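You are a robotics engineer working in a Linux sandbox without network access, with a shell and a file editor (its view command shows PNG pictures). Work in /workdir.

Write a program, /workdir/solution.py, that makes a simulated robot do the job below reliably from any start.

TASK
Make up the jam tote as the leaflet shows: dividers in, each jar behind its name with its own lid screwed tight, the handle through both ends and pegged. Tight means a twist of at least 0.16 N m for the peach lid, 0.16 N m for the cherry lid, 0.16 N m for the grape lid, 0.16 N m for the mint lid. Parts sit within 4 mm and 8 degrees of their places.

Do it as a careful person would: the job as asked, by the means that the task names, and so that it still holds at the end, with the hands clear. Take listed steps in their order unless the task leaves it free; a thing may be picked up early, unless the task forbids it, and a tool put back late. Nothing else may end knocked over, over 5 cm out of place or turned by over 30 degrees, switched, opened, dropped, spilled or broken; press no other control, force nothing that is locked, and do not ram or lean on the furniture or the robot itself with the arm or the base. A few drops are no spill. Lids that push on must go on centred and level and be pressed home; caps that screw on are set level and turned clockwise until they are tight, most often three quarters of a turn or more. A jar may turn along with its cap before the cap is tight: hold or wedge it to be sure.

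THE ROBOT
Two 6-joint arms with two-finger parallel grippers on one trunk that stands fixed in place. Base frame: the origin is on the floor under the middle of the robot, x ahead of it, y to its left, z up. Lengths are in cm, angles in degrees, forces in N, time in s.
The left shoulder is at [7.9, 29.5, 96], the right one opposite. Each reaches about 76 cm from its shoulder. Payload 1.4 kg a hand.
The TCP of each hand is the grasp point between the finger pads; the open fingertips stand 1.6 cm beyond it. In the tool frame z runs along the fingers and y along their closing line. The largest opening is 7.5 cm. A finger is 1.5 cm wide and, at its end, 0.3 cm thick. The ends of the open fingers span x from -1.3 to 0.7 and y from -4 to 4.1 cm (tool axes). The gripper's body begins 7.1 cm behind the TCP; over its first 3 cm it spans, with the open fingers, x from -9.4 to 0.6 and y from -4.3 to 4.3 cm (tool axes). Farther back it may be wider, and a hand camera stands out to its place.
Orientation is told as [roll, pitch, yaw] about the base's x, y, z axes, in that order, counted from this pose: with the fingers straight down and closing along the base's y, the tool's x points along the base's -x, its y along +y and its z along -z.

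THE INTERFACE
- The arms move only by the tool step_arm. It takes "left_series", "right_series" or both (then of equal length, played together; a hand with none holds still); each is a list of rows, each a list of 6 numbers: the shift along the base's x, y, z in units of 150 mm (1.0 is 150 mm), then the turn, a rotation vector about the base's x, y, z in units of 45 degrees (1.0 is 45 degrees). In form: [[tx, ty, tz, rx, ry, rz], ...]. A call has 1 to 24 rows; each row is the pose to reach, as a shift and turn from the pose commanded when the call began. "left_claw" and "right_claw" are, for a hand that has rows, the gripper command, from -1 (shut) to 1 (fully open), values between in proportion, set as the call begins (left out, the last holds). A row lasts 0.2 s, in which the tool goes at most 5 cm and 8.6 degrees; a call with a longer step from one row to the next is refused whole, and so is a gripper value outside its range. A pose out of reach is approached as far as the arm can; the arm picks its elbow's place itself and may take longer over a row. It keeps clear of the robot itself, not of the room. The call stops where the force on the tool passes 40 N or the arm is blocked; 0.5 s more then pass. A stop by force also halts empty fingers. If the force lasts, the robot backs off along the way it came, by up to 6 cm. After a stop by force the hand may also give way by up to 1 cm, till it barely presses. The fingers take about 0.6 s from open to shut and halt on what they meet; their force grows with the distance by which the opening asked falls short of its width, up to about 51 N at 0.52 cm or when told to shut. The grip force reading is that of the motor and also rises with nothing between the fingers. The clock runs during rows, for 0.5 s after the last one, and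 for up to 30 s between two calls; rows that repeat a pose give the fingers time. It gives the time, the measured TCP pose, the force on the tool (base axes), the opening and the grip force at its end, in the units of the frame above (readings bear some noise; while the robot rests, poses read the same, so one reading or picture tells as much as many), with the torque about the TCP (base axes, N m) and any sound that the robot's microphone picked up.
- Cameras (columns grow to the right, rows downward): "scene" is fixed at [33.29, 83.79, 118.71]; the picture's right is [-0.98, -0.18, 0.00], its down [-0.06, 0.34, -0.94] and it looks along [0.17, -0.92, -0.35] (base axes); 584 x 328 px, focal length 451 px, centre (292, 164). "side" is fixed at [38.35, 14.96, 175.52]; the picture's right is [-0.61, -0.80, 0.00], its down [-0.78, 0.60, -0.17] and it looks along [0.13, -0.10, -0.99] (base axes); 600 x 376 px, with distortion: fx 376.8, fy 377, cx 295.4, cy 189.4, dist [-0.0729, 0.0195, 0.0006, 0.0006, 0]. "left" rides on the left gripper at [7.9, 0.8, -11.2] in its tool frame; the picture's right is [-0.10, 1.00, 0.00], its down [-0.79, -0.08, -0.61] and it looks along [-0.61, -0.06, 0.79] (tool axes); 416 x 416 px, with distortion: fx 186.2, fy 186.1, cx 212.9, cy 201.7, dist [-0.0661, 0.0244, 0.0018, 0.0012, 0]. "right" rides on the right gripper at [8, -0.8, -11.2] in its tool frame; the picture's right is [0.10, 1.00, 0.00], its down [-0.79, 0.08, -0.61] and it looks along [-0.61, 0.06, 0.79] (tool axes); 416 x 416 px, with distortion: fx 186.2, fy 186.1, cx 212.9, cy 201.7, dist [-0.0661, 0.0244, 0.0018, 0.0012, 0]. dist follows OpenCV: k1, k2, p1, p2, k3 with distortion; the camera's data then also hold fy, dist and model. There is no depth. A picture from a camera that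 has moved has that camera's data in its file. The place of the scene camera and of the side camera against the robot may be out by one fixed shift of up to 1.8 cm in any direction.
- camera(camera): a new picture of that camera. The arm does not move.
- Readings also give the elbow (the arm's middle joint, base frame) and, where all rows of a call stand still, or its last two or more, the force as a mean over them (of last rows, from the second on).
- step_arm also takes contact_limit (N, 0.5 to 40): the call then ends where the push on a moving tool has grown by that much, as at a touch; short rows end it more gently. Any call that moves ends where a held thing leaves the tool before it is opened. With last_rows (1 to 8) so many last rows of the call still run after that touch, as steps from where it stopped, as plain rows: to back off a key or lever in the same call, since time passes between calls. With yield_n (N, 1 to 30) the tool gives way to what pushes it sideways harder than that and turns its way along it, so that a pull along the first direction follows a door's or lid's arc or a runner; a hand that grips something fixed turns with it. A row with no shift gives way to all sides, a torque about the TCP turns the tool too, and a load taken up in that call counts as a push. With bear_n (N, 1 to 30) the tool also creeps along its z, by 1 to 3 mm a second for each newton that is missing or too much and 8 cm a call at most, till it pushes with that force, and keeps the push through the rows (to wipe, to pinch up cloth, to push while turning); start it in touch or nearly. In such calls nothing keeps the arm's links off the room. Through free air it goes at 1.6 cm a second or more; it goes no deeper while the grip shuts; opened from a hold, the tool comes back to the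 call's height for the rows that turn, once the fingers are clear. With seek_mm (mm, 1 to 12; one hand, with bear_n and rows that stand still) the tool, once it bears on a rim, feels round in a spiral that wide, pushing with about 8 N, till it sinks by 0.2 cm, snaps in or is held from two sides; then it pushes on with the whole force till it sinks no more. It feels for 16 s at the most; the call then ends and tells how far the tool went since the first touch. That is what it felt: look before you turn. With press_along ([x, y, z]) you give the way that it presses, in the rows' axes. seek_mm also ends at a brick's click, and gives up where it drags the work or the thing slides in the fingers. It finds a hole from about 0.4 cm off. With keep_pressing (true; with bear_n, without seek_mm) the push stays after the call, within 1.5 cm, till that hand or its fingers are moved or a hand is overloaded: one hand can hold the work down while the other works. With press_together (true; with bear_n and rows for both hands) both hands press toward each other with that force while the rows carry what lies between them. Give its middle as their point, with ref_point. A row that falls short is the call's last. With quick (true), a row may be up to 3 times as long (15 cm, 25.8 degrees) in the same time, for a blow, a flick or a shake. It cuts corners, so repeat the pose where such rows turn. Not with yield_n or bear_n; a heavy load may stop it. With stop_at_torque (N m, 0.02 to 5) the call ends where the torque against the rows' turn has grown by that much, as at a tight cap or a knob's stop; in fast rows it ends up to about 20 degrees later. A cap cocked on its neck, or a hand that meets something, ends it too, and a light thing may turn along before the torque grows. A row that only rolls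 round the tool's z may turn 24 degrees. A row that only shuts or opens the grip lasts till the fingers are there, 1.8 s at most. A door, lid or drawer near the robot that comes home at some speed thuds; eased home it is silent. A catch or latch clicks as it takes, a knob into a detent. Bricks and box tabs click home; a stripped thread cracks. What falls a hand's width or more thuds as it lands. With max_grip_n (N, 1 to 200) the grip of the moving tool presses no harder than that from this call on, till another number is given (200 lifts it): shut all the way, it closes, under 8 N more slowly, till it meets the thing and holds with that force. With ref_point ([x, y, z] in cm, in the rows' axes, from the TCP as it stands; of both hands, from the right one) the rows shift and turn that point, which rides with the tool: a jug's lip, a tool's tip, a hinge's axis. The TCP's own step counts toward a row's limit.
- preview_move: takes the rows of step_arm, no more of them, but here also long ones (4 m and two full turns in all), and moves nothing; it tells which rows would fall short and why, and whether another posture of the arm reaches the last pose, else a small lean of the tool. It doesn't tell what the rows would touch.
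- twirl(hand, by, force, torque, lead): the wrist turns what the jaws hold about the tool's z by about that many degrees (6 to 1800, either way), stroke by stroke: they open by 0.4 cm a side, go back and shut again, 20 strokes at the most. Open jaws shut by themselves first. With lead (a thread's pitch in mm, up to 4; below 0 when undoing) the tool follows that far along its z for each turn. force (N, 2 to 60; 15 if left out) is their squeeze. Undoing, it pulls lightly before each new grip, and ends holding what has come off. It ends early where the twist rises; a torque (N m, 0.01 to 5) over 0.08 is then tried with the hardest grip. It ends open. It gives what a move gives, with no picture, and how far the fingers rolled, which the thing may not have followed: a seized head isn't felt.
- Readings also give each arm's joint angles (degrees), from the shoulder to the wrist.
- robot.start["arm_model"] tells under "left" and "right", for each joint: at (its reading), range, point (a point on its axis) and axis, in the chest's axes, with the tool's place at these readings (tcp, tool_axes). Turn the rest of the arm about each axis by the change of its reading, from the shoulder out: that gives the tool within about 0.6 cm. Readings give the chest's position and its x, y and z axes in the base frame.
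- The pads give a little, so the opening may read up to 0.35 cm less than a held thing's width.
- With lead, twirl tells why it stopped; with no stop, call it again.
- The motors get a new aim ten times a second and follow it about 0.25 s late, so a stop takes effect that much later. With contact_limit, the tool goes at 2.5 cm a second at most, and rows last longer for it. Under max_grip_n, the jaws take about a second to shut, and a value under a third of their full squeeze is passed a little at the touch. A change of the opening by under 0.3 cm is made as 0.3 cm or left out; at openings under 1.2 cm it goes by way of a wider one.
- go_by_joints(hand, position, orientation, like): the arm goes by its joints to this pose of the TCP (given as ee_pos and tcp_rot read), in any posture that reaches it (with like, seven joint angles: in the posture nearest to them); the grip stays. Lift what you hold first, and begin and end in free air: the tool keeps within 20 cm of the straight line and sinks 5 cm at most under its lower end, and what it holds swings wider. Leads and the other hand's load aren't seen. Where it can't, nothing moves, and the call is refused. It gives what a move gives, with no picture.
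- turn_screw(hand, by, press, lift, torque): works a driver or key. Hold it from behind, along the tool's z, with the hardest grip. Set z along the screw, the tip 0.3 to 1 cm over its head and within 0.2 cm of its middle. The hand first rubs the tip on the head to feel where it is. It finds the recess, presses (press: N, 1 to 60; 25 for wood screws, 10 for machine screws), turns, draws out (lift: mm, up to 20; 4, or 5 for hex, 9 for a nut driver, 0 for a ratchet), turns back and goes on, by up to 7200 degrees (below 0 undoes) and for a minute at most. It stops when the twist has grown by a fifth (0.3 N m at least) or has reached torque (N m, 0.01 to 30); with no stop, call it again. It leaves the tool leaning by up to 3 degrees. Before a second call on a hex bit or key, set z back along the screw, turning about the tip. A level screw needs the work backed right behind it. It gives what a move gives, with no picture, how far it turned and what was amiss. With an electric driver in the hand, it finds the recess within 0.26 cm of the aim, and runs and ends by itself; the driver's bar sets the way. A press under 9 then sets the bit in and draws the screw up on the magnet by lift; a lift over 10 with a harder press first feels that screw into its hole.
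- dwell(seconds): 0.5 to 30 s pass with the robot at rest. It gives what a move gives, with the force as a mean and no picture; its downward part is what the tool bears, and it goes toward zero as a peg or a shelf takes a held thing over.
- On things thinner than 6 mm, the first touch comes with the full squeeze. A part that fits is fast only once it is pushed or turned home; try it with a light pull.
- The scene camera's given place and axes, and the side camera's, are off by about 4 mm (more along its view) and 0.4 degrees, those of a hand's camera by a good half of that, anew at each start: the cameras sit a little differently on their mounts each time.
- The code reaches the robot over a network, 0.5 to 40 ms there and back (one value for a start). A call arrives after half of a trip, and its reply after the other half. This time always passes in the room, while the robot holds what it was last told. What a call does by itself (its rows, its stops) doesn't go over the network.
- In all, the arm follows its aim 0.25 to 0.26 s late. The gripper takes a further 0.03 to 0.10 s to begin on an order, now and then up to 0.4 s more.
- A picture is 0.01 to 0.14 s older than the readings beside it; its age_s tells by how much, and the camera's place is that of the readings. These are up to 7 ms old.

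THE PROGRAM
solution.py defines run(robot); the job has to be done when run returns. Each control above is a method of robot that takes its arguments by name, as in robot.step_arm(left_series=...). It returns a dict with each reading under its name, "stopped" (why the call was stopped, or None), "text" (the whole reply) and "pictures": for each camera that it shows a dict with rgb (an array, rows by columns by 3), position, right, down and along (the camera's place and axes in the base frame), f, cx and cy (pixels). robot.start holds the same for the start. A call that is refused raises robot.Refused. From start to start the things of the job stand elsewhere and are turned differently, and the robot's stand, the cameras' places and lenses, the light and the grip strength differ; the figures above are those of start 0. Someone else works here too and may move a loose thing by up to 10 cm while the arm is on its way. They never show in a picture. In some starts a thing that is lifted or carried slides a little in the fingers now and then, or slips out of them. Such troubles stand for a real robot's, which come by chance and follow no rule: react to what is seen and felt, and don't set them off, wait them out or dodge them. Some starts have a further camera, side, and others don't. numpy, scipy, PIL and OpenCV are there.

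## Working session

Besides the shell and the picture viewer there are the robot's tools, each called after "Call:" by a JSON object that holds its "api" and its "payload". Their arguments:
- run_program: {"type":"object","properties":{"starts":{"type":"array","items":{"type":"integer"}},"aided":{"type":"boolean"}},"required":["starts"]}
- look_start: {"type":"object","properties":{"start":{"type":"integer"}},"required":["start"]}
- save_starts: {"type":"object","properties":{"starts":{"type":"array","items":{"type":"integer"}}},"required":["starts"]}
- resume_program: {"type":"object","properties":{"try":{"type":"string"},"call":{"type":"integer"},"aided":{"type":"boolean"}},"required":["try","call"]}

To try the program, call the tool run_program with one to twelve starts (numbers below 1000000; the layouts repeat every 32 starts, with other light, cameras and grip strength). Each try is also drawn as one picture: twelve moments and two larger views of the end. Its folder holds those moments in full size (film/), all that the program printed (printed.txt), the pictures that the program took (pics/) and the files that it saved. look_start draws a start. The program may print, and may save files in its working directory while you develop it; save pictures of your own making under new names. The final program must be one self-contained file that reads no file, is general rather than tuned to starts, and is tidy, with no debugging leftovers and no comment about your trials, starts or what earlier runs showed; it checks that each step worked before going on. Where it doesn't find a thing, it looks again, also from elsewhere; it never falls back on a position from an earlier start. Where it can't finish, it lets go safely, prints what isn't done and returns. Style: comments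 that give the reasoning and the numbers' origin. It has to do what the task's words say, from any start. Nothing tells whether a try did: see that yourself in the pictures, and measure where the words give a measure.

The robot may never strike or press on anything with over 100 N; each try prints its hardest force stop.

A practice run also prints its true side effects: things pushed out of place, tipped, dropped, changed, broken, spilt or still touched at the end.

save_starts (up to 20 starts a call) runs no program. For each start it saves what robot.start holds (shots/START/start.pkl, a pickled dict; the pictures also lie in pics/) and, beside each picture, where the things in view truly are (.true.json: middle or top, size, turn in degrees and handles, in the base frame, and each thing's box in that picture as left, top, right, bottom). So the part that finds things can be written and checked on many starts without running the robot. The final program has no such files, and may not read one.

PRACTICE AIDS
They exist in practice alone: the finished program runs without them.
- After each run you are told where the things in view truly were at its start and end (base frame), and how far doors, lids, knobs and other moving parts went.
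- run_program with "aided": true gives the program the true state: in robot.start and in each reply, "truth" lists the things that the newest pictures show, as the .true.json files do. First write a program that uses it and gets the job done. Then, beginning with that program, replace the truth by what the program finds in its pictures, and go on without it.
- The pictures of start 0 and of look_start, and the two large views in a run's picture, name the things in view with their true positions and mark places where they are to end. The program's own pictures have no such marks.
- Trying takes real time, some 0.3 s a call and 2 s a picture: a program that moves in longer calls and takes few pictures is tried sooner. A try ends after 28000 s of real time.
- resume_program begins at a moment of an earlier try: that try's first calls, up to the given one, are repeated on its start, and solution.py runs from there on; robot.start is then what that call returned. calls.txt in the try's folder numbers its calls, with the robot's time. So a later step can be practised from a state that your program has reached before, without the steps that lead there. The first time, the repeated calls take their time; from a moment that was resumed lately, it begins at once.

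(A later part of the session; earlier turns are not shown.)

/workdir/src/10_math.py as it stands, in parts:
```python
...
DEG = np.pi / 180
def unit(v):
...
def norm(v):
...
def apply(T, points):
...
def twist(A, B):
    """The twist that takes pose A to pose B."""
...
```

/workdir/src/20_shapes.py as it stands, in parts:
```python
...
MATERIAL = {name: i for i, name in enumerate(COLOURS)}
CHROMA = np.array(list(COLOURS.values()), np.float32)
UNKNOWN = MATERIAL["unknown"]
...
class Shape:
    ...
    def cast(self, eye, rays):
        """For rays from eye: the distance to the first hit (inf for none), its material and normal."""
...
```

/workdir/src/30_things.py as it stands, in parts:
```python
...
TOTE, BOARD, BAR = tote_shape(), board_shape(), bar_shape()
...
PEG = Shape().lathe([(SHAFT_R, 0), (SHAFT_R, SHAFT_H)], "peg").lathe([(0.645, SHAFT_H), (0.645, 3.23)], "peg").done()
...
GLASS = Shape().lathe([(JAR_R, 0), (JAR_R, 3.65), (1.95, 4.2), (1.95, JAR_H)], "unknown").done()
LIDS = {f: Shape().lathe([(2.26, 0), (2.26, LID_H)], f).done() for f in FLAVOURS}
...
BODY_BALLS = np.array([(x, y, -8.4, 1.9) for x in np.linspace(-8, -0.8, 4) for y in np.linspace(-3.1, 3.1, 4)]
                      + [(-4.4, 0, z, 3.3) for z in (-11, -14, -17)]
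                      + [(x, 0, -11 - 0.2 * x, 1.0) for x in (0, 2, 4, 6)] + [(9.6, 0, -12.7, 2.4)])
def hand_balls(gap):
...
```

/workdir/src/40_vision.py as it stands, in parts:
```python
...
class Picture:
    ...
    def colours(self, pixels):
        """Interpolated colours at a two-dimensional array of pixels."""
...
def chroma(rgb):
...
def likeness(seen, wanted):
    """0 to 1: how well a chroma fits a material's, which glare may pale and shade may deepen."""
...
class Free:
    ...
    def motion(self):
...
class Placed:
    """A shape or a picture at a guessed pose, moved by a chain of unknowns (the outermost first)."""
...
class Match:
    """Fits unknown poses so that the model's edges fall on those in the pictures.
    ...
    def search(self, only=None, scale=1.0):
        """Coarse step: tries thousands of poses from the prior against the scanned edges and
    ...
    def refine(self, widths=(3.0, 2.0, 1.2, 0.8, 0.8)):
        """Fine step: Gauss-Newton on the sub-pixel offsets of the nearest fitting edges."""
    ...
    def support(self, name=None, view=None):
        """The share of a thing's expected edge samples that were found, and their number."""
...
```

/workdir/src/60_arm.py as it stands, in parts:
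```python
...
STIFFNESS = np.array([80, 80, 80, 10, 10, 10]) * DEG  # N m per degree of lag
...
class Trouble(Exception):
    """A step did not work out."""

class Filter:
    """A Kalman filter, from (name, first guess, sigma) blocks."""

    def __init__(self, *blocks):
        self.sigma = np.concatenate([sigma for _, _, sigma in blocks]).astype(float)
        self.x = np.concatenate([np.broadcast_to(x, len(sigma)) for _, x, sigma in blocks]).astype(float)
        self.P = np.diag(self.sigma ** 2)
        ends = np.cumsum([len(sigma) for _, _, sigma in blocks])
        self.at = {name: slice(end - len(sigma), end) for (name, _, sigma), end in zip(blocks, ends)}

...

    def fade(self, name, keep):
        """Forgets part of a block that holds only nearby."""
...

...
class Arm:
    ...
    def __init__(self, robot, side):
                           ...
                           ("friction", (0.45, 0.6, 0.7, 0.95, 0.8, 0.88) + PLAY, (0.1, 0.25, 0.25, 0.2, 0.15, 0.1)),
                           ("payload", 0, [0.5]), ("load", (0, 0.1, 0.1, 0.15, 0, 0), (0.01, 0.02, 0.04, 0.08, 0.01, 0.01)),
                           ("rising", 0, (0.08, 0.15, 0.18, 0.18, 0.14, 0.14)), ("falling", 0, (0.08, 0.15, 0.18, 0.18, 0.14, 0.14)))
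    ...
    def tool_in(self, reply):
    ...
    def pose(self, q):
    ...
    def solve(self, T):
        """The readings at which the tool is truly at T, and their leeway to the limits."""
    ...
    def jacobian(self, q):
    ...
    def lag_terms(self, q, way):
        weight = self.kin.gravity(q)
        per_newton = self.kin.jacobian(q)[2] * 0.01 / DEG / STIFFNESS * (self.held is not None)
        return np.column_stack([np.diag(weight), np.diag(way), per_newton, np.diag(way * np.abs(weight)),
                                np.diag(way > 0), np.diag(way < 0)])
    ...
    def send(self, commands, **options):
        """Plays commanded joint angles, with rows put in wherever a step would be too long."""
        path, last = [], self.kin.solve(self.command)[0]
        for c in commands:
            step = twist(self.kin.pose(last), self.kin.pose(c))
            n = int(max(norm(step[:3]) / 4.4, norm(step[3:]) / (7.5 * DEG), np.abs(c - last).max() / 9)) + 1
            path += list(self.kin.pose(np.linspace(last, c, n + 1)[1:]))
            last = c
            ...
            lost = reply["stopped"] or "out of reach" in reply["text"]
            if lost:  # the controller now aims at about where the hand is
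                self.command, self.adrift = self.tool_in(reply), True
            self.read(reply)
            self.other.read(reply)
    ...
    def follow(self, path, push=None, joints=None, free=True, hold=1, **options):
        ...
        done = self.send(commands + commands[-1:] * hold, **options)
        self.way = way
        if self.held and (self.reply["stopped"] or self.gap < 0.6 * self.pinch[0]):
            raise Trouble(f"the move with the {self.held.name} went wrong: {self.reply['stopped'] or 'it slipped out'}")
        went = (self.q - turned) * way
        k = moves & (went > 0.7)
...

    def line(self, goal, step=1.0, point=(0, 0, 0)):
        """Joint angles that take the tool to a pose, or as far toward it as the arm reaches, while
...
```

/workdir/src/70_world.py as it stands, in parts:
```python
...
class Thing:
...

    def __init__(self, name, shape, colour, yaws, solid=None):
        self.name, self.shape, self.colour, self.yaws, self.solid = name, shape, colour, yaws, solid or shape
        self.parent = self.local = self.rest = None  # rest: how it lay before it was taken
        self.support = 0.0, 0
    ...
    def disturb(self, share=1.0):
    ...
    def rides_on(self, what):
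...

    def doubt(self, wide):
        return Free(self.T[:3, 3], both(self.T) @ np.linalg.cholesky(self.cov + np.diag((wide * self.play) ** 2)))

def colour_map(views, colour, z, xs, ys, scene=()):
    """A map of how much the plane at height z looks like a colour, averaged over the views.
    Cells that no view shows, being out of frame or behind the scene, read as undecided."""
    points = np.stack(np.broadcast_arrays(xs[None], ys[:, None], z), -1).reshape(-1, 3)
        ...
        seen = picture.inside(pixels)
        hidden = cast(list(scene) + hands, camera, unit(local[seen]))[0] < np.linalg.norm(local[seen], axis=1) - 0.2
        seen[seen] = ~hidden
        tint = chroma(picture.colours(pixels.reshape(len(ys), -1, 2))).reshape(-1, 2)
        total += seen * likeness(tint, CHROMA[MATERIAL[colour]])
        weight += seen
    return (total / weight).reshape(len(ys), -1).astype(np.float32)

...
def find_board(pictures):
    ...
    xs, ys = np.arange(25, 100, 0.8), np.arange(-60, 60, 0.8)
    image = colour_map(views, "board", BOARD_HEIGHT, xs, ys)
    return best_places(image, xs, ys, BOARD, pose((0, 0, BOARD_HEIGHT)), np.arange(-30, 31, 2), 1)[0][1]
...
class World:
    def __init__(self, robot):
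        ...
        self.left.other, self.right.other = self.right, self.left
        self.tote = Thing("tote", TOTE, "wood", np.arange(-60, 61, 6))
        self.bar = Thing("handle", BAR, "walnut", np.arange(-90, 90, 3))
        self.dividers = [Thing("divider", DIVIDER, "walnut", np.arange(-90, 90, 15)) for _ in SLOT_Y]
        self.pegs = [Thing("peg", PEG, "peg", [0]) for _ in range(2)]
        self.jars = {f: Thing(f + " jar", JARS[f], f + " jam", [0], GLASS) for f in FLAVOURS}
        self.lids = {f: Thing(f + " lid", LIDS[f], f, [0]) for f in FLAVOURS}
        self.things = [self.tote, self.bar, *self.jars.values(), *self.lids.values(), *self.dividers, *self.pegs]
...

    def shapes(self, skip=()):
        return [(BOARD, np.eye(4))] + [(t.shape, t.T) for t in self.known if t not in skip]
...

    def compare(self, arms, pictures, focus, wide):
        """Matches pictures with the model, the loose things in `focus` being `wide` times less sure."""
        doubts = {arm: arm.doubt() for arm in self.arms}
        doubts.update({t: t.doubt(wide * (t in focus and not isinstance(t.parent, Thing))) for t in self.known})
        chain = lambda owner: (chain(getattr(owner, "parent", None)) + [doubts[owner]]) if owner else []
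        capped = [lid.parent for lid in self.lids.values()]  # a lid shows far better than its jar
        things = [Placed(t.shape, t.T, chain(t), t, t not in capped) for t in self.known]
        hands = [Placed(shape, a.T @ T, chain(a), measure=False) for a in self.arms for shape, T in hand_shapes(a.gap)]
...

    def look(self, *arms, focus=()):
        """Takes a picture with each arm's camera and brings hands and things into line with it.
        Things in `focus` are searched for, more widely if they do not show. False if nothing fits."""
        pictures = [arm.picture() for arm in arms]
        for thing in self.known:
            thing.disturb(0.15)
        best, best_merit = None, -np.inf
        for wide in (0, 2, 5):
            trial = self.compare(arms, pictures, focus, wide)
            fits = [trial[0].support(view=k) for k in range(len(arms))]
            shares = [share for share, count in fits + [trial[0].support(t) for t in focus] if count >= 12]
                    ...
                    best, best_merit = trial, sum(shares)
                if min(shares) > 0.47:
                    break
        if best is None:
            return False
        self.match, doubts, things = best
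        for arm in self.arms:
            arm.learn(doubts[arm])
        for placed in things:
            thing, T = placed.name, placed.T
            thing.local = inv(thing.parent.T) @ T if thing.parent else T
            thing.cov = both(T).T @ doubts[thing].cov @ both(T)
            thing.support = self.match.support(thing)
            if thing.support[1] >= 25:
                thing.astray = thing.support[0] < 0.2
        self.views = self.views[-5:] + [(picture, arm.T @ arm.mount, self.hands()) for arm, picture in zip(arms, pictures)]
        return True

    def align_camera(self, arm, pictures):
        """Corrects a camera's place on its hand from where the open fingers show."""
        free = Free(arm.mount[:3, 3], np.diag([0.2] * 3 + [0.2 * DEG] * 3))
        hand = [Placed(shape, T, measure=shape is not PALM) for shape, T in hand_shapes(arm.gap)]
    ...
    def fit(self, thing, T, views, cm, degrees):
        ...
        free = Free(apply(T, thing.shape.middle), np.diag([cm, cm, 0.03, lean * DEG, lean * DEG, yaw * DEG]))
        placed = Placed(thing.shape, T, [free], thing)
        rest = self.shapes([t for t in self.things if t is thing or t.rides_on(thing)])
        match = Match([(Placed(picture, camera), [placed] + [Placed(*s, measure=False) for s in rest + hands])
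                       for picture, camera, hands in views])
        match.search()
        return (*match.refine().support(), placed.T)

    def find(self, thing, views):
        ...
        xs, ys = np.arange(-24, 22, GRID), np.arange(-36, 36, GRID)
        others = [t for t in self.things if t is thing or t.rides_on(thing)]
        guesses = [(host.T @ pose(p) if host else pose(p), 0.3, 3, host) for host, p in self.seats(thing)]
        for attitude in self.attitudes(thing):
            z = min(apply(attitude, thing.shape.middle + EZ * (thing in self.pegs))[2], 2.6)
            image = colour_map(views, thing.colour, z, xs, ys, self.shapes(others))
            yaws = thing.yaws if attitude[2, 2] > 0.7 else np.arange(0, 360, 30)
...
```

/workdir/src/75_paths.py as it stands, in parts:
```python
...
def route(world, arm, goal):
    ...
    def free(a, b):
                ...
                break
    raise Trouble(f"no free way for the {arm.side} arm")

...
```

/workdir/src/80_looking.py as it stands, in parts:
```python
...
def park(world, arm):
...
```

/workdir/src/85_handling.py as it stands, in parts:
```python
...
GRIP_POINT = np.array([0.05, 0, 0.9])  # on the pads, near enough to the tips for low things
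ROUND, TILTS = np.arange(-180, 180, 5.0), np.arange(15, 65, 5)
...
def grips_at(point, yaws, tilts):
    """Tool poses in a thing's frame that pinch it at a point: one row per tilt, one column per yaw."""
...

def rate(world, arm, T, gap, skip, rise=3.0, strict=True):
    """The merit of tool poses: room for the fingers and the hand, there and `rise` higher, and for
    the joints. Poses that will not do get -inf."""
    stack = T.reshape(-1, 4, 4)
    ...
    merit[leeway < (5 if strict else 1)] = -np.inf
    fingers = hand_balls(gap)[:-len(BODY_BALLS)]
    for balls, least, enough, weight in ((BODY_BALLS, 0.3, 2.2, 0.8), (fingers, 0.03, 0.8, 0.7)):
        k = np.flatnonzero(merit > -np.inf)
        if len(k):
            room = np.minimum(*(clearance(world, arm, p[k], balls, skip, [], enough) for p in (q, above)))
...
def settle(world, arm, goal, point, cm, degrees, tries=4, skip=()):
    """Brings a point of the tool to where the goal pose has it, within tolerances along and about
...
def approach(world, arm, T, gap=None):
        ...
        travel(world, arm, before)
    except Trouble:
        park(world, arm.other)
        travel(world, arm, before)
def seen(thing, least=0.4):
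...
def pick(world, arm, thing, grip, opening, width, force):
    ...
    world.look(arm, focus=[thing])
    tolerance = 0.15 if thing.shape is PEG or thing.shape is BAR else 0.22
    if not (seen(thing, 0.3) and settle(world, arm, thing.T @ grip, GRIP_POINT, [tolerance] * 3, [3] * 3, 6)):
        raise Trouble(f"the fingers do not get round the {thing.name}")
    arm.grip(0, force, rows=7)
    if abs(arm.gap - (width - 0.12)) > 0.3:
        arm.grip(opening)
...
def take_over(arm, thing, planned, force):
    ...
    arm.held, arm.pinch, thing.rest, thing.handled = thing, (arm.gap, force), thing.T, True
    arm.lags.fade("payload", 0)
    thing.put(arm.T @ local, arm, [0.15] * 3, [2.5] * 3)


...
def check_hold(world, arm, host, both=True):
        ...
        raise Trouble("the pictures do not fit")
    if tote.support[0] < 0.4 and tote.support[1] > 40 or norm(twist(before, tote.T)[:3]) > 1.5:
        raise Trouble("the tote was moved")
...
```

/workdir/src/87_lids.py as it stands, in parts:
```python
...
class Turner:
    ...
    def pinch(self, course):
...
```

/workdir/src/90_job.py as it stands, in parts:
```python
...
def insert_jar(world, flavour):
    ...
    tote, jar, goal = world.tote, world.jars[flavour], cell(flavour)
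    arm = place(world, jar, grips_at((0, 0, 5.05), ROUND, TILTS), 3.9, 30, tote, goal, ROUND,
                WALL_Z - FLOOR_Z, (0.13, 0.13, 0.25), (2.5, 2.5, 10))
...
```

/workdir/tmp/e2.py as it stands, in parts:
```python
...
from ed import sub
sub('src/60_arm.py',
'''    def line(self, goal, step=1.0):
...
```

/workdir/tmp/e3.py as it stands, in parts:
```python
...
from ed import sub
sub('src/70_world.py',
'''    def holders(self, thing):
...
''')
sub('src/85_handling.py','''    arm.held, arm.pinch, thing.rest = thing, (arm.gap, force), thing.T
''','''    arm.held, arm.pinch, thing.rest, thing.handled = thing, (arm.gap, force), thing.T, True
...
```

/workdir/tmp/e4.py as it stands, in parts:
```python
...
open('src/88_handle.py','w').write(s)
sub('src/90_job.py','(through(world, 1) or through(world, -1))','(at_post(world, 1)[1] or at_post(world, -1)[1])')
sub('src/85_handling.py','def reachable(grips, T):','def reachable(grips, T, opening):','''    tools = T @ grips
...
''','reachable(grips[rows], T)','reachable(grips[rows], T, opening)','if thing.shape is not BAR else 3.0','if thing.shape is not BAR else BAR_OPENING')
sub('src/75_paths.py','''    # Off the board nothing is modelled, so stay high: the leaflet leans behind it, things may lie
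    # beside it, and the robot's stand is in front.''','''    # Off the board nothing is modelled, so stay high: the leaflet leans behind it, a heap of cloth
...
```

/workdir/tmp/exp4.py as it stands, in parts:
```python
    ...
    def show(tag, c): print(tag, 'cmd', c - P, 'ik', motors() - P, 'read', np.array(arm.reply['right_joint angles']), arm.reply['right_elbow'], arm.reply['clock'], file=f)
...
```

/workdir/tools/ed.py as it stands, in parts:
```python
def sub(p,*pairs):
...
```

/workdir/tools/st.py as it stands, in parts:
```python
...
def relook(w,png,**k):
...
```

View /workdir/tmp/a.png

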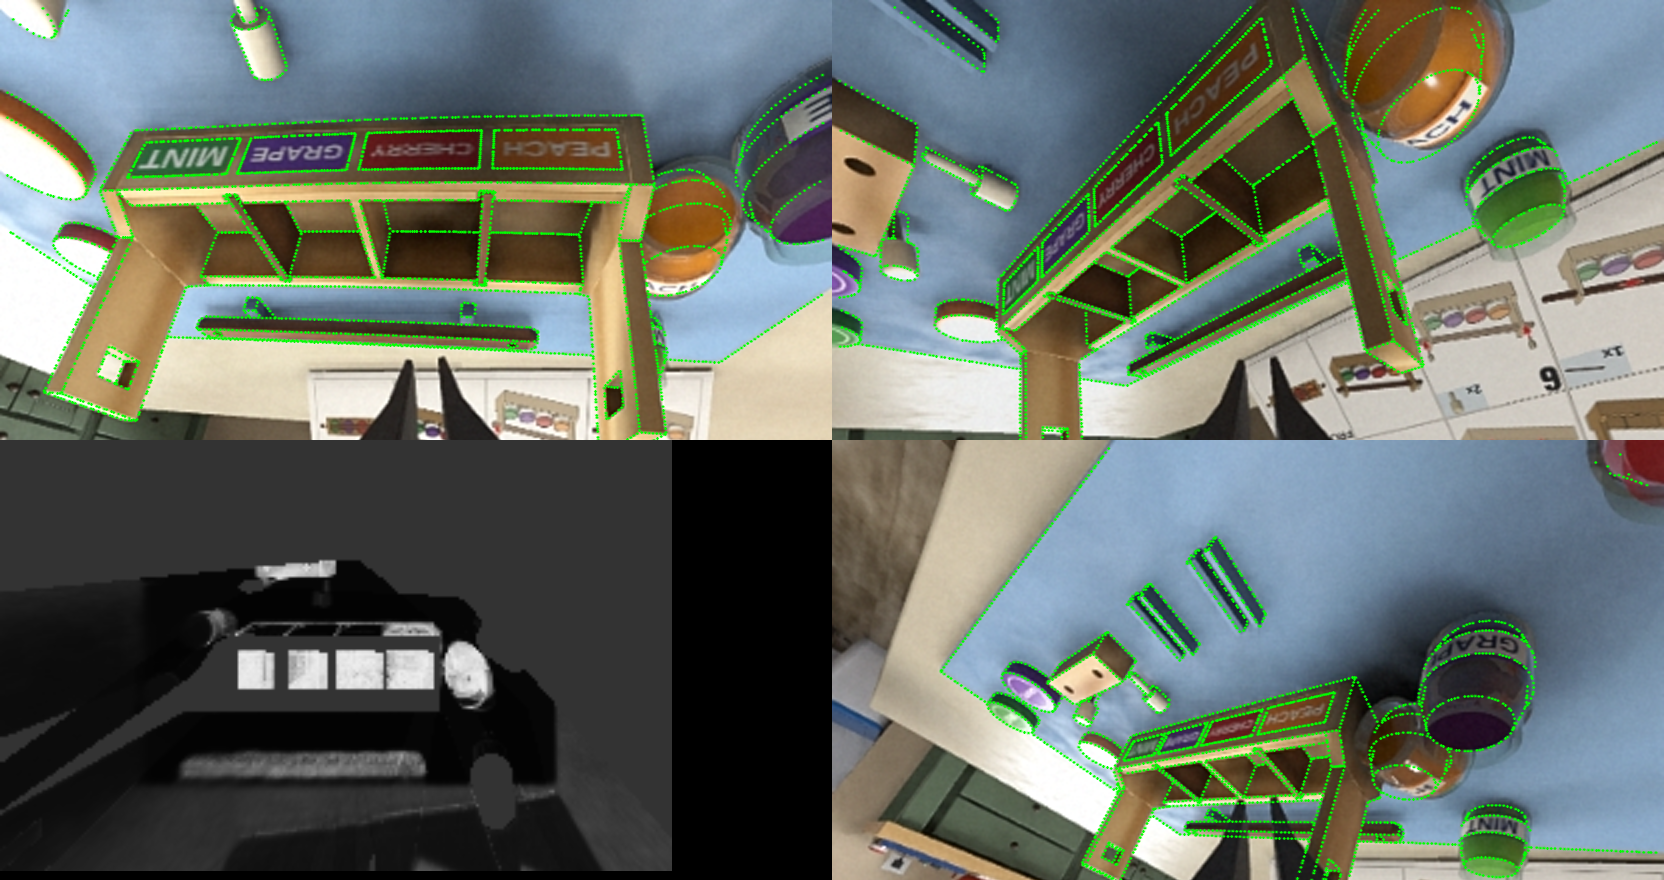

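```bash
cd /workdir
awk -F'[][]' '$2>=98 && $2<=146' runs/033_start14/dev.txt | cut -c1-190 | grep -v "^\[.*recover"; python3 tools/mont.py tmp/m.png 0.8 3 0,0,832,600 runs/033_start14/look010[0-7].jpg runs/033_start14/look012[0-2].jpg
```

```text
[99] look True 1.1s l 0.88/826 [-0.01  0.05 -0.11] r 0.81/1585 [ 0.01  0.04 -0.01] | tote 0.84/1289 [-0.12  0.04 -0.   -0.03 -0.03  0.67] | peach jar 0.81/63 [-0.13 -0.04 -0.09  0.08 -0.08  
[99] verify peach jar [-0.01  0.02  0.03] 0.8812096290165855 (0.8077336504268122, 63)
[99] STATE put-the-peach-jar-behind-its-name
[101] travel calls 1 0.1s left at [10.93 16.77  9.18] course -25 tilt 50 q [ -9. -37.  58.  18.  12.   9.] err [-0.18 -0.06 -0.16]
[102] look True 0.2s l 0.88/509 [0.04 0.03 0.  ] | mint jar 0.72/112 [ 0.   -0.01 -0.    0.02 -0.02 -0.  ]
[104] look True 0.2s l 0.84/464 [-0.02  0.01 -0.01] | mint jar 0.67/94 [ 0.01 -0.01 -0.01 -0.01 -0.01  0.  ]
[106] settle calls 2 0.0s (True, array([ 0.01,  0.06,  0.15,  0.03, -0.03,  0.32]))
[108] pick TROUBLE the fingers missed the mint jar
[108] PRINT Trouble (put the mint jar behind its name): the fingers missed the mint jar
[110] travel calls 1 0.0s right at [ 1.01 -5.79 11.09] course 31 tilt 42 q [ 30. -44.  62.  33.  10. -10.] err [0.21 0.14 0.34]
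[111] look True 0.6s r 0.82/1562 [-0.05  0.07 -0.04] | tote 0.85/1051 [-0.    0.02  0.01  0.07  0.04  0.25]
[112] travel calls 1 0.0s left at [-25.2  32.   26.2] course -10 tilt 15 q [   7. -100.   92.   83.    5.   16.] err [ 0.13 -0.08 -0.  ]
[113] travel calls 1 0.0s right at [-8.04 -5.49  7.7 ] course 74 tilt 40 q [ 27. -54.  86.  26. -22. -43.] err [-0.07  0.1  -0.05]
[114] look True 0.4s r 0.83/1174 [-0.03  0.01 -0.01]
[116] travel calls 2 0.1s left at [10.94 16.75  9.17] course -25 tilt 50 q [ -9. -37.  59.  19.  13.  10.] err [ 0.15 -0.07  0.15]
[117] look True 0.2s l 0.88/449 [0.03 0.03 0.01] | mint jar 0.72/100 [ 0.02  0.04 -0.01  0.01  0.03 -0.  ]
[119] look True 0.2s l 0.83/459 [-0.01  0.03 -0.03] | mint jar 0.65/91 [ 0.02  0.   -0.   -0.01 -0.02  0.  ]
[121] settle calls 2 0.0s (True, array([ 0.05,  0.05,  0.17,  0.05,  0.1 , -0.2 ]))
[123] pick TROUBLE the fingers missed the mint jar
[123] PRINT Trouble (put the mint jar behind its name): the fingers missed the mint jar
[125] travel calls 1 0.0s right at [ 2.8  -4.23 11.26] course 35 tilt 41 q [ 24. -37.  48.  41. -11.  -5.] err [ 0.01  0.08 -0.02]
[126] look True 0.6s r 0.84/1624 [ 0.   -0.01  0.03] | tote 0.83/994 [-0.03  0.    0.   -0.05  0.03  0.17]
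[127] travel calls 1 0.0s left at [10.96 16.8   9.16] course -25 tilt 50 q [ -8. -37.  59.  18.  13.  10.] err [ 0.11 -0.26  0.19]
[128] look True 0.2s l 0.87/445 [ 0.01 -0.05 -0.  ] | mint jar 0.72/99 [-0.03 -0.05 -0.   -0.01  0.    0.  ]
[130] look True 0.2s l 0.83/468 [-0.    0.04  0.02] | mint jar 0.63/94 [ 0.02  0.   -0.01  0.01  0.01 -0.  ]
[132] settle calls 2 0.0s (True, array([-0.05, -0.03,  0.03, -0.16,  0.1 , -0.46]))
[134] pick TROUBLE the fingers missed the mint jar
[134] PRINT Trouble (put the mint jar behind its name): the fingers missed the mint jar
[136] look True 0.6s r 0.85/1616 [-0.01  0.02  0.02] | tote 0.84/993 [-0.02 -0.01 -0.    0.05  0.05  0.32]
[137] travel calls 1 0.0s left at [10.94 16.76  9.16] course -25 tilt 50 q [ -9. -37.  58.  19.  13.  10.] err [-0.08 -0.03 -0.09]
[138] look True 0.3s l 0.85/480 [-0.03  0.02 -0.1 ] | mint jar 0.71/105 [-0.   -0.04  0.01  0.    0.01 -0.  ]
[140] look True 0.2s l 0.86/468 [0.02 0.02 0.04] | mint jar 0.66/92 [ 0.    0.02 -0.01  0.02  0.01 -0.  ]
[140] settle calls 0 0.0s (True, array([ 0.11, -0.11,  0.11, -0.05, -0.12,  0.17]))
[143] pick calls 7 0.9s left mint jar gap 3.98
[144] travel calls 1 0.1s right at [-25.2 -32.   26.2] course 10 tilt 15 q [ -2. -98.  90.  84.  -3. -12.] err [ 0.05  0.09 -0.08]
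[145] travel calls 1 0.1s left at [-1.85 -4.02 11.94] course -65 tilt 50 q [-29. -44.  65.  26.  27.  24.] err [ 0.71 -0.37  1.3 ]
[146] look True 0.5s l 0.85/1348 [-0.   -0.   -0.08] | tote 0.86/649 [ 0.    0.07  0.01 -0.05 -0.01 -0.05] | mint jar 0.71/82 [-0.05 -0.03 -0.12 -0.55 -0.06  0.05]Traceback (most recent call last):
  File "/workdir/tools/mont.py", line 7, in <module>
    im=Image.open(f).convert('RGB')
       ~~~~~~~~~~^^^
    fp = builtins.open(filename, "rb")
FileNotFoundError: [Errno 2] No such file or directory: 'runs/033_start14/look012[0-2].jpg'
```

View /workdir/tmp/m.png

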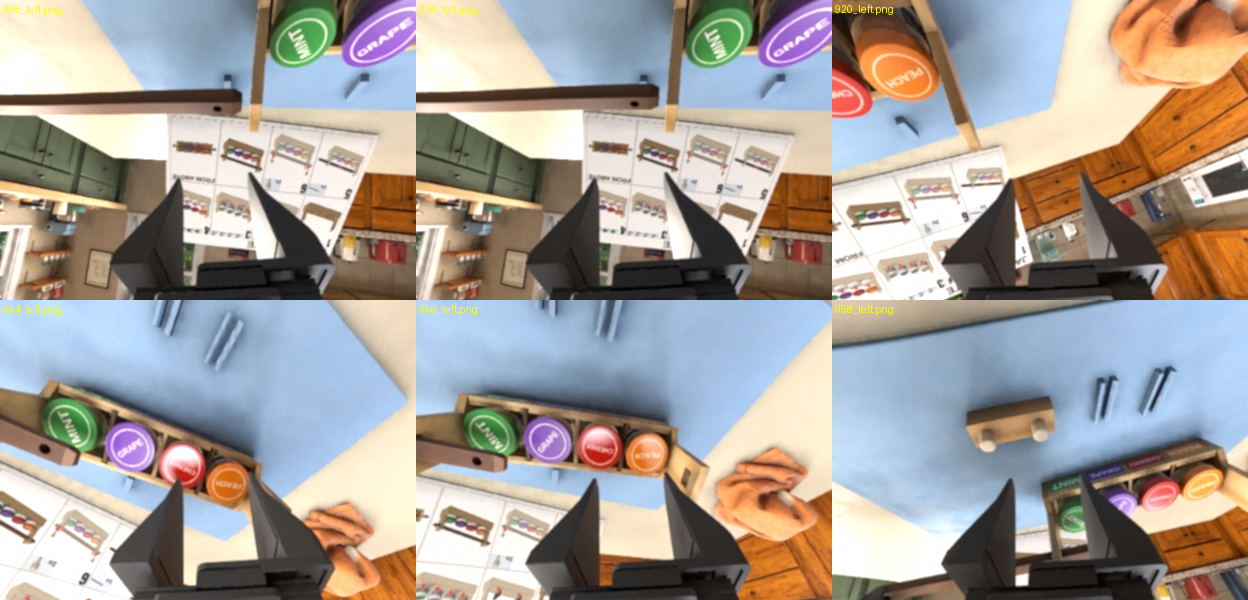

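```bash
cd /workdir && cat tools/ed.py && cat > tmp/e1.py <<'E'
import sys; sys.path.insert(0,'/workdir/tools')
from ed import sub
sub('src/60_arm.py',
'''        per_newton = self.kin.jacobian(q)[2] * 0.01 / DEG / STIFFNESS * (self.held is not None)
''','''        per_newton = np.zeros(6)
        if self.held:
            J, lever = self.kin.jacobian(q), self.kin.pose(q)[:3, :3] @ apply(self.held.local, self.held.shape.middle)
            per_newton = (J[2] + np.cross(J[3:].T, lever)[:, 2]) * 0.01 / DEG / STIFFNESS
''',
'''("payload", 0, [0.5])''','''("payload", 0, [0.15])''',
'''        path, last = [], self.kin.solve(self.command)[0]
        for c in commands:
            step = twist(self.kin.pose(last), self.kin.pose(c))
            n = int(max(norm(step[:3]) / 4.4, norm(step[3:]) / (7.5 * DEG), np.abs(c - last).max() / 9)) + 1
''','''        path, last, pace = [], self.kin.solve(self.command)[0], 3 if options.get("quick") else 1
        for c in commands:
            step = twist(self.kin.pose(last), self.kin.pose(c))
            n = int(max(norm(step[:3]) / 4.4, norm(step[3:]) / (7.5 * DEG), np.abs(c - last).max() / 9) / pace) + 1
''',
'''            if lost:  # the controller now aims at about where the hand is
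                self.command, self.adrift = self.tool_in(reply), True
''','''            for arm in (self, self.other) if lost else ():  # the controller now aims at about where they are
                arm.command, arm.adrift = arm.tool_in(reply), True
''',
'''        self.way = way
        if self.held and (self.reply["stopped"] or self.gap < 0.6 * self.pinch[0]):
            raise Trouble(f"the move with the {self.held.name} went wrong: {self.reply['stopped'] or 'it slipped out'}")
''','''        self.way = way
        self.check_load()
''',
'''    def line(self, goal, step=1.0''','''    def check_load(self):
        if self.held and (self.reply["stopped"] or self.gap < 0.6 * self.pinch[0]):
            raise Trouble(f"the move with the {self.held.name} went wrong: {self.reply['stopped'] or 'it slipped out'}")

    def carry_on(self, goal):
        """Adds a move to the standing command. Joints that go on the way they came then start together."""
        commands = self.kin.solve(self.command)[0] + self.line(goal, 0.5) - self.q
        self.send([*commands, commands[-1]])
        self.check_load()

    def line(self, goal, step=1.0''',
'''class Filter:''','''class NoWay(Trouble):
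    """An arm cannot get past the things or the other arm."""


class Filter:''')
sub('src/75_paths.py','''raise Trouble(f"no free way''','''raise NoWay(f"no free way''')
sub('src/70_world.py',
'''    def __init__(self, name, shape, colour, yaws, solid=None):
        self.name, self.shape, self.colour, self.yaws, self.solid = name, shape, colour, yaws, solid or shape
''','''    def __init__(self, name, shape, colour, yaws, weight, solid=None):
        self.name, self.shape, self.colour, self.yaws, self.solid = name, shape, colour, yaws, solid or shape
        self.weight = weight  # N, as the arms' sag shows it
''',
'np.arange(-60, 61, 6))','np.arange(-60, 61, 6), 2.0)',
'np.arange(-90, 90, 3))','np.arange(-90, 90, 3), 0.35)',
'np.arange(-90, 90, 15))','np.arange(-90, 90, 15), 0.07)',
'"peg", [0])','"peg", [0], 0.02)',
'[0], GLASS)','[0], 1.05, GLASS)',
'LIDS[f], f, [0])','LIDS[f], f, [0], 0.13)',
'''    def doubt(self, wide):''','''    def seen_from(self, host):
        """Its pose in the frame of something that it rides on, or is."""
        return np.eye(4) if self is host else self.parent.seen_from(host) @ self.local

    def doubt(self, wide):''',
'''    def shapes(self, skip=()):''','''    def with_riders(self, thing):
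        return [t for t in self.things if t is thing or t.rides_on(thing)]

    def shapes(self, skip=()):''',
'''    def compare(self, arms, pictures, focus, wide):
        """Matches pictures with the model, the loose things in `focus` being `wide` times less sure."""
        doubts = {arm: arm.doubt() for arm in self.arms}
        doubts.update({t: t.doubt(wide * (t in focus and not isinstance(t.parent, Thing))) for t in self.known})
''','''    def compare(self, arms, pictures, known, focus, wide):
        """Matches pictures with the model, the loose things in `focus` being `wide` times less sure."""
        doubts = {arm: arm.doubt() for arm in self.arms}
        doubts.update({t: t.doubt(wide * (t in focus and not isinstance(t.parent, Thing))) for t in known})
''',
'''t not in capped) for t in self.known]''','''t not in capped) for t in known]''',
'''    def look(self, *arms, focus=()):
        """Takes a picture with each arm's camera and brings hands and things into line with it.
        Things in `focus` are searched for, more widely if they do not show. False if nothing fits."""
        pictures = [arm.picture() for arm in arms]
        for thing in self.known:
            thing.disturb(0.15)
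        best, best_merit = None, -np.inf
        for wide in (0, 2, 5):
            trial = self.compare(arms, pictures, focus, wide)
''','''    def best_match(self, arms, pictures, known, focus):
        """Compares ever more widely till all fits. None if the pictures do not fit at all."""
        best, best_merit, focus = None, -np.inf, [t for t in focus if t in known]
        for wide in (0, 2, 5):
            trial = self.compare(arms, pictures, known, focus, wide)
''',
'''                if min(shares) > 0.47:
                    break
        if best is None:
            return False
''','''                if min(shares) > 0.47:
                    break
        return best

    def look(self, *arms, focus=()):
        """Takes a picture with each arm's camera and brings hands and things into line with it.
        Things in `focus` are searched for nearby. False if nothing fits."""
        pictures, tote = [arm.picture() for arm in arms], self.tote
        for thing in self.known:
            thing.disturb(0.15)
        best = self.best_match(arms, pictures, self.known, focus)
        share, count = best[0].support(tote) if best else (0, np.inf)
        if tote.local is not None and share < 0.3 and count > 60:  # a tote that has moved would spoil the fit
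            moved = self.with_riders(tote)
            best = self.best_match(arms, pictures, [t for t in self.known if t not in moved], focus)
            for thing in moved if best else ():
                thing.support, tote.astray = (0.0, 0), True
        if best is None:
            return False
''',
'''        placed = Placed(thing.shape, T, [free], thing)
        rest = self.shapes([t for t in self.things if t is thing or t.rides_on(thing)])
        match = Match([(Placed(picture, camera), [placed] + [Placed(*s, measure=False) for s in rest + hands])
                       for picture, camera, hands in views])
        match.search()
        return (*match.refine().support(), placed.T)
''','''        group = self.with_riders(thing)
        placed = [Placed(t.shape, T @ t.seen_from(thing), [free], t, t is thing or t.shape in LIDS.values()) for t in group]
        rest = self.shapes(group)
        match = Match([(Placed(picture, camera), placed + [Placed(*s, measure=False) for s in rest + hands])
                       for picture, camera, hands in views])
        match.search()
        return (*match.refine().support(), free.motion() @ T)
''',
'''        others = [t for t in self.things if t is thing or t.rides_on(thing)]
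        guesses''','''        others = self.with_riders(thing)
        guesses''',
'''def colour_map(views, colour, z, xs, ys, scene=()):
    """A map of how much the plane at height z looks like a colour, averaged over the views.
    Cells that no view shows, being out of frame or behind the scene, read as undecided."""''',
'''def colour_map(views, colours, z, xs, ys, scene=()):
    """A map of how much the plane at height z looks like any of some colours, averaged over the views.
    Cells that no view shows, being out of frame or behind the scene, read as undecided, and so do
    those whose colour is that of the known thing beyond them."""''',
'''        hidden = cast(list(scene) + hands, camera, unit(local[seen]))[0] < np.linalg.norm(local[seen], axis=1) - 0.2
        seen[seen] = ~hidden
        tint = chroma(picture.colours(pixels.reshape(len(ys), -1, 2))).reshape(-1, 2)
        total += seen * likeness(tint, CHROMA[MATERIAL[colour]])
        weight += seen
''','''        tint = chroma(picture.colours(pixels.reshape(len(ys), -1, 2))).reshape(-1, 2)[seen]
        far, material = cast(list(scene) + hands, camera, unit(local[seen]))[:2]
        like = np.max([likeness(tint, CHROMA[MATERIAL[colour]]) for colour in colours], 0)
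        counts = (far > np.linalg.norm(local[seen], axis=1) - 0.2) * (1 - like * (material != UNKNOWN) * likeness(tint, CHROMA[material]))
        total[seen] += counts * like * counts
        weight[seen] += counts
''',
'colour_map(views, "board",','colour_map(views, ["board"],',
'colour_map(views, thing.colour, z,','colour_map(views, {t.colour for t in others}, z,')
sub('src/85_handling.py',
'''def rate(world, arm, T, gap, skip, rise=3.0, strict=True):
    """The merit of tool poses: room for the fingers and the hand, there and `rise` higher, and for
    the joints. Poses that will not do get -inf."""''','''def rate(world, arm, T, gap, skip, rise=3.0, strict=True):
    """The merit of tool poses: room for the fingers, open by a gap and 1 cm less, and for the hand,
    there and `rise` higher, and for the joints. Poses that will not do get -inf."""''',
'''    fingers = hand_balls(gap)[:-len(BODY_BALLS)]
    for balls, least, enough, weight in ((BODY_BALLS, 0.3, 2.2, 0.8), (fingers, 0.03, 0.8, 0.7)):''',
'''    fingers = hand_balls(gap)[:-len(BODY_BALLS)]
    if gap > 3.6:  # then a post may stand between them
        fingers = np.vstack([fingers, hand_balls(gap - 1)[:-len(BODY_BALLS):2]])
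    for balls, least, enough, weight in ((BODY_BALLS, 0.3, 2.2, 0.8), (fingers, 0.03, 0.8, 0.7)):''',
'''    except Trouble:
        park(world, arm.other)''','''    except NoWay:
        park(world, arm.other)''',
'''    tolerance = 0.15 if thing.shape is PEG or thing.shape is BAR else 0.22
    if not (seen(thing, 0.3) and settle(world, arm, thing.T @ grip, GRIP_POINT, [tolerance] * 3, [3] * 3, 6)):''',
'''    cm = 0.15 if thing.shape is PEG or thing.shape is BAR else 0.22
    if not (seen(thing, 0.3) and settle(world, arm, thing.T @ grip, GRIP_POINT, (cm, cm, 0.15), [2.5] * 3, 6)):''',
'''    if abs(arm.gap - (width - 0.12)) > 0.3:''','''    if abs(arm.gap - (width - 0.08)) > min(0.42, 0.5 * width):''',
'''    arm.lags.fade("payload", 0)
''','''    arm.lags.fade("payload", 0)
    arm.lags["payload"][:] = thing.weight
''',
'''    if tote.support[0] < 0.4 and tote.support[1] > 40 or norm(''','''    if tote.astray or tote.support[0] < 0.4 and tote.support[1] > 40 or norm(''')
sub('src/90_job.py','''grips_at((0, 0, 5.05), ROUND, TILTS), 3.9, 30,''','''grips_at((0, 0, 5.13), ROUND, TILTS), 3.9, 200,''')
E
python3 tmp/e1.py; grep -n "force" src/85_handling.py src/9*.py src/88*.py src/87*.py | cut -c1-170
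```

```text
def sub(p,*pairs):
    s=open('/workdir/'+p).read()
    for a,b in zip(pairs[::2],pairs[1::2]):
        assert s.count(a)==1,(p,a,s.count(a)); s=s.replace(a,b)
    open('/workdir/'+p,'w').write(s)
src/85_handling.py:135:def pick(world, arm, thing, grip, opening, width, force):
src/85_handling.py:147:    arm.grip(0, force, rows=7)
src/85_handling.py:151:    take_over(arm, thing, inv(grip), force)
src/85_handling.py:155:def take(world, thing, grips, width, force, goal_merit):
src/85_handling.py:167:        pick(world, arm, thing, grip, opening, width, force)
src/85_handling.py:170:    pick(world, arm, thing, grip, opening, width, force)
src/85_handling.py:174:def take_over(arm, thing, planned, force):
src/85_handling.py:179:    arm.held, arm.pinch, thing.rest, thing.handled = thing, (arm.gap, force), thing.T, True
src/85_handling.py:289:def press_home(arm, T, force=3.0):
src/85_handling.py:294:        arm.follow(arm.line(aim, 0.6), push=np.r_[0, 0, -force * (extra > 0), 0, 0, 0], free=False, hold=2)
src/85_handling.py:311:def place(world, thing, grips, width, force, host, goal, yaws, depth, cm, degrees, home=None):
src/85_handling.py:315:    arm = take(world, thing, grips, width, force,
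src/88_handle.py:82:        dev('bar', side, 'near %.2f far %.2f y %.2f' % (near, far, y), twist(tote.T @ at(y), bar.T) * _TW, arm.gap, arm.force)
src/87_lids.py:128:        force = np.interp(self.lid.turned, *PRESSES) * np.r_[0.6, 1, np.ones(len(q)), 0.6, 0.2, 0]
src/87_lids.py:130:        down = -np.outer(force, EZ)
```

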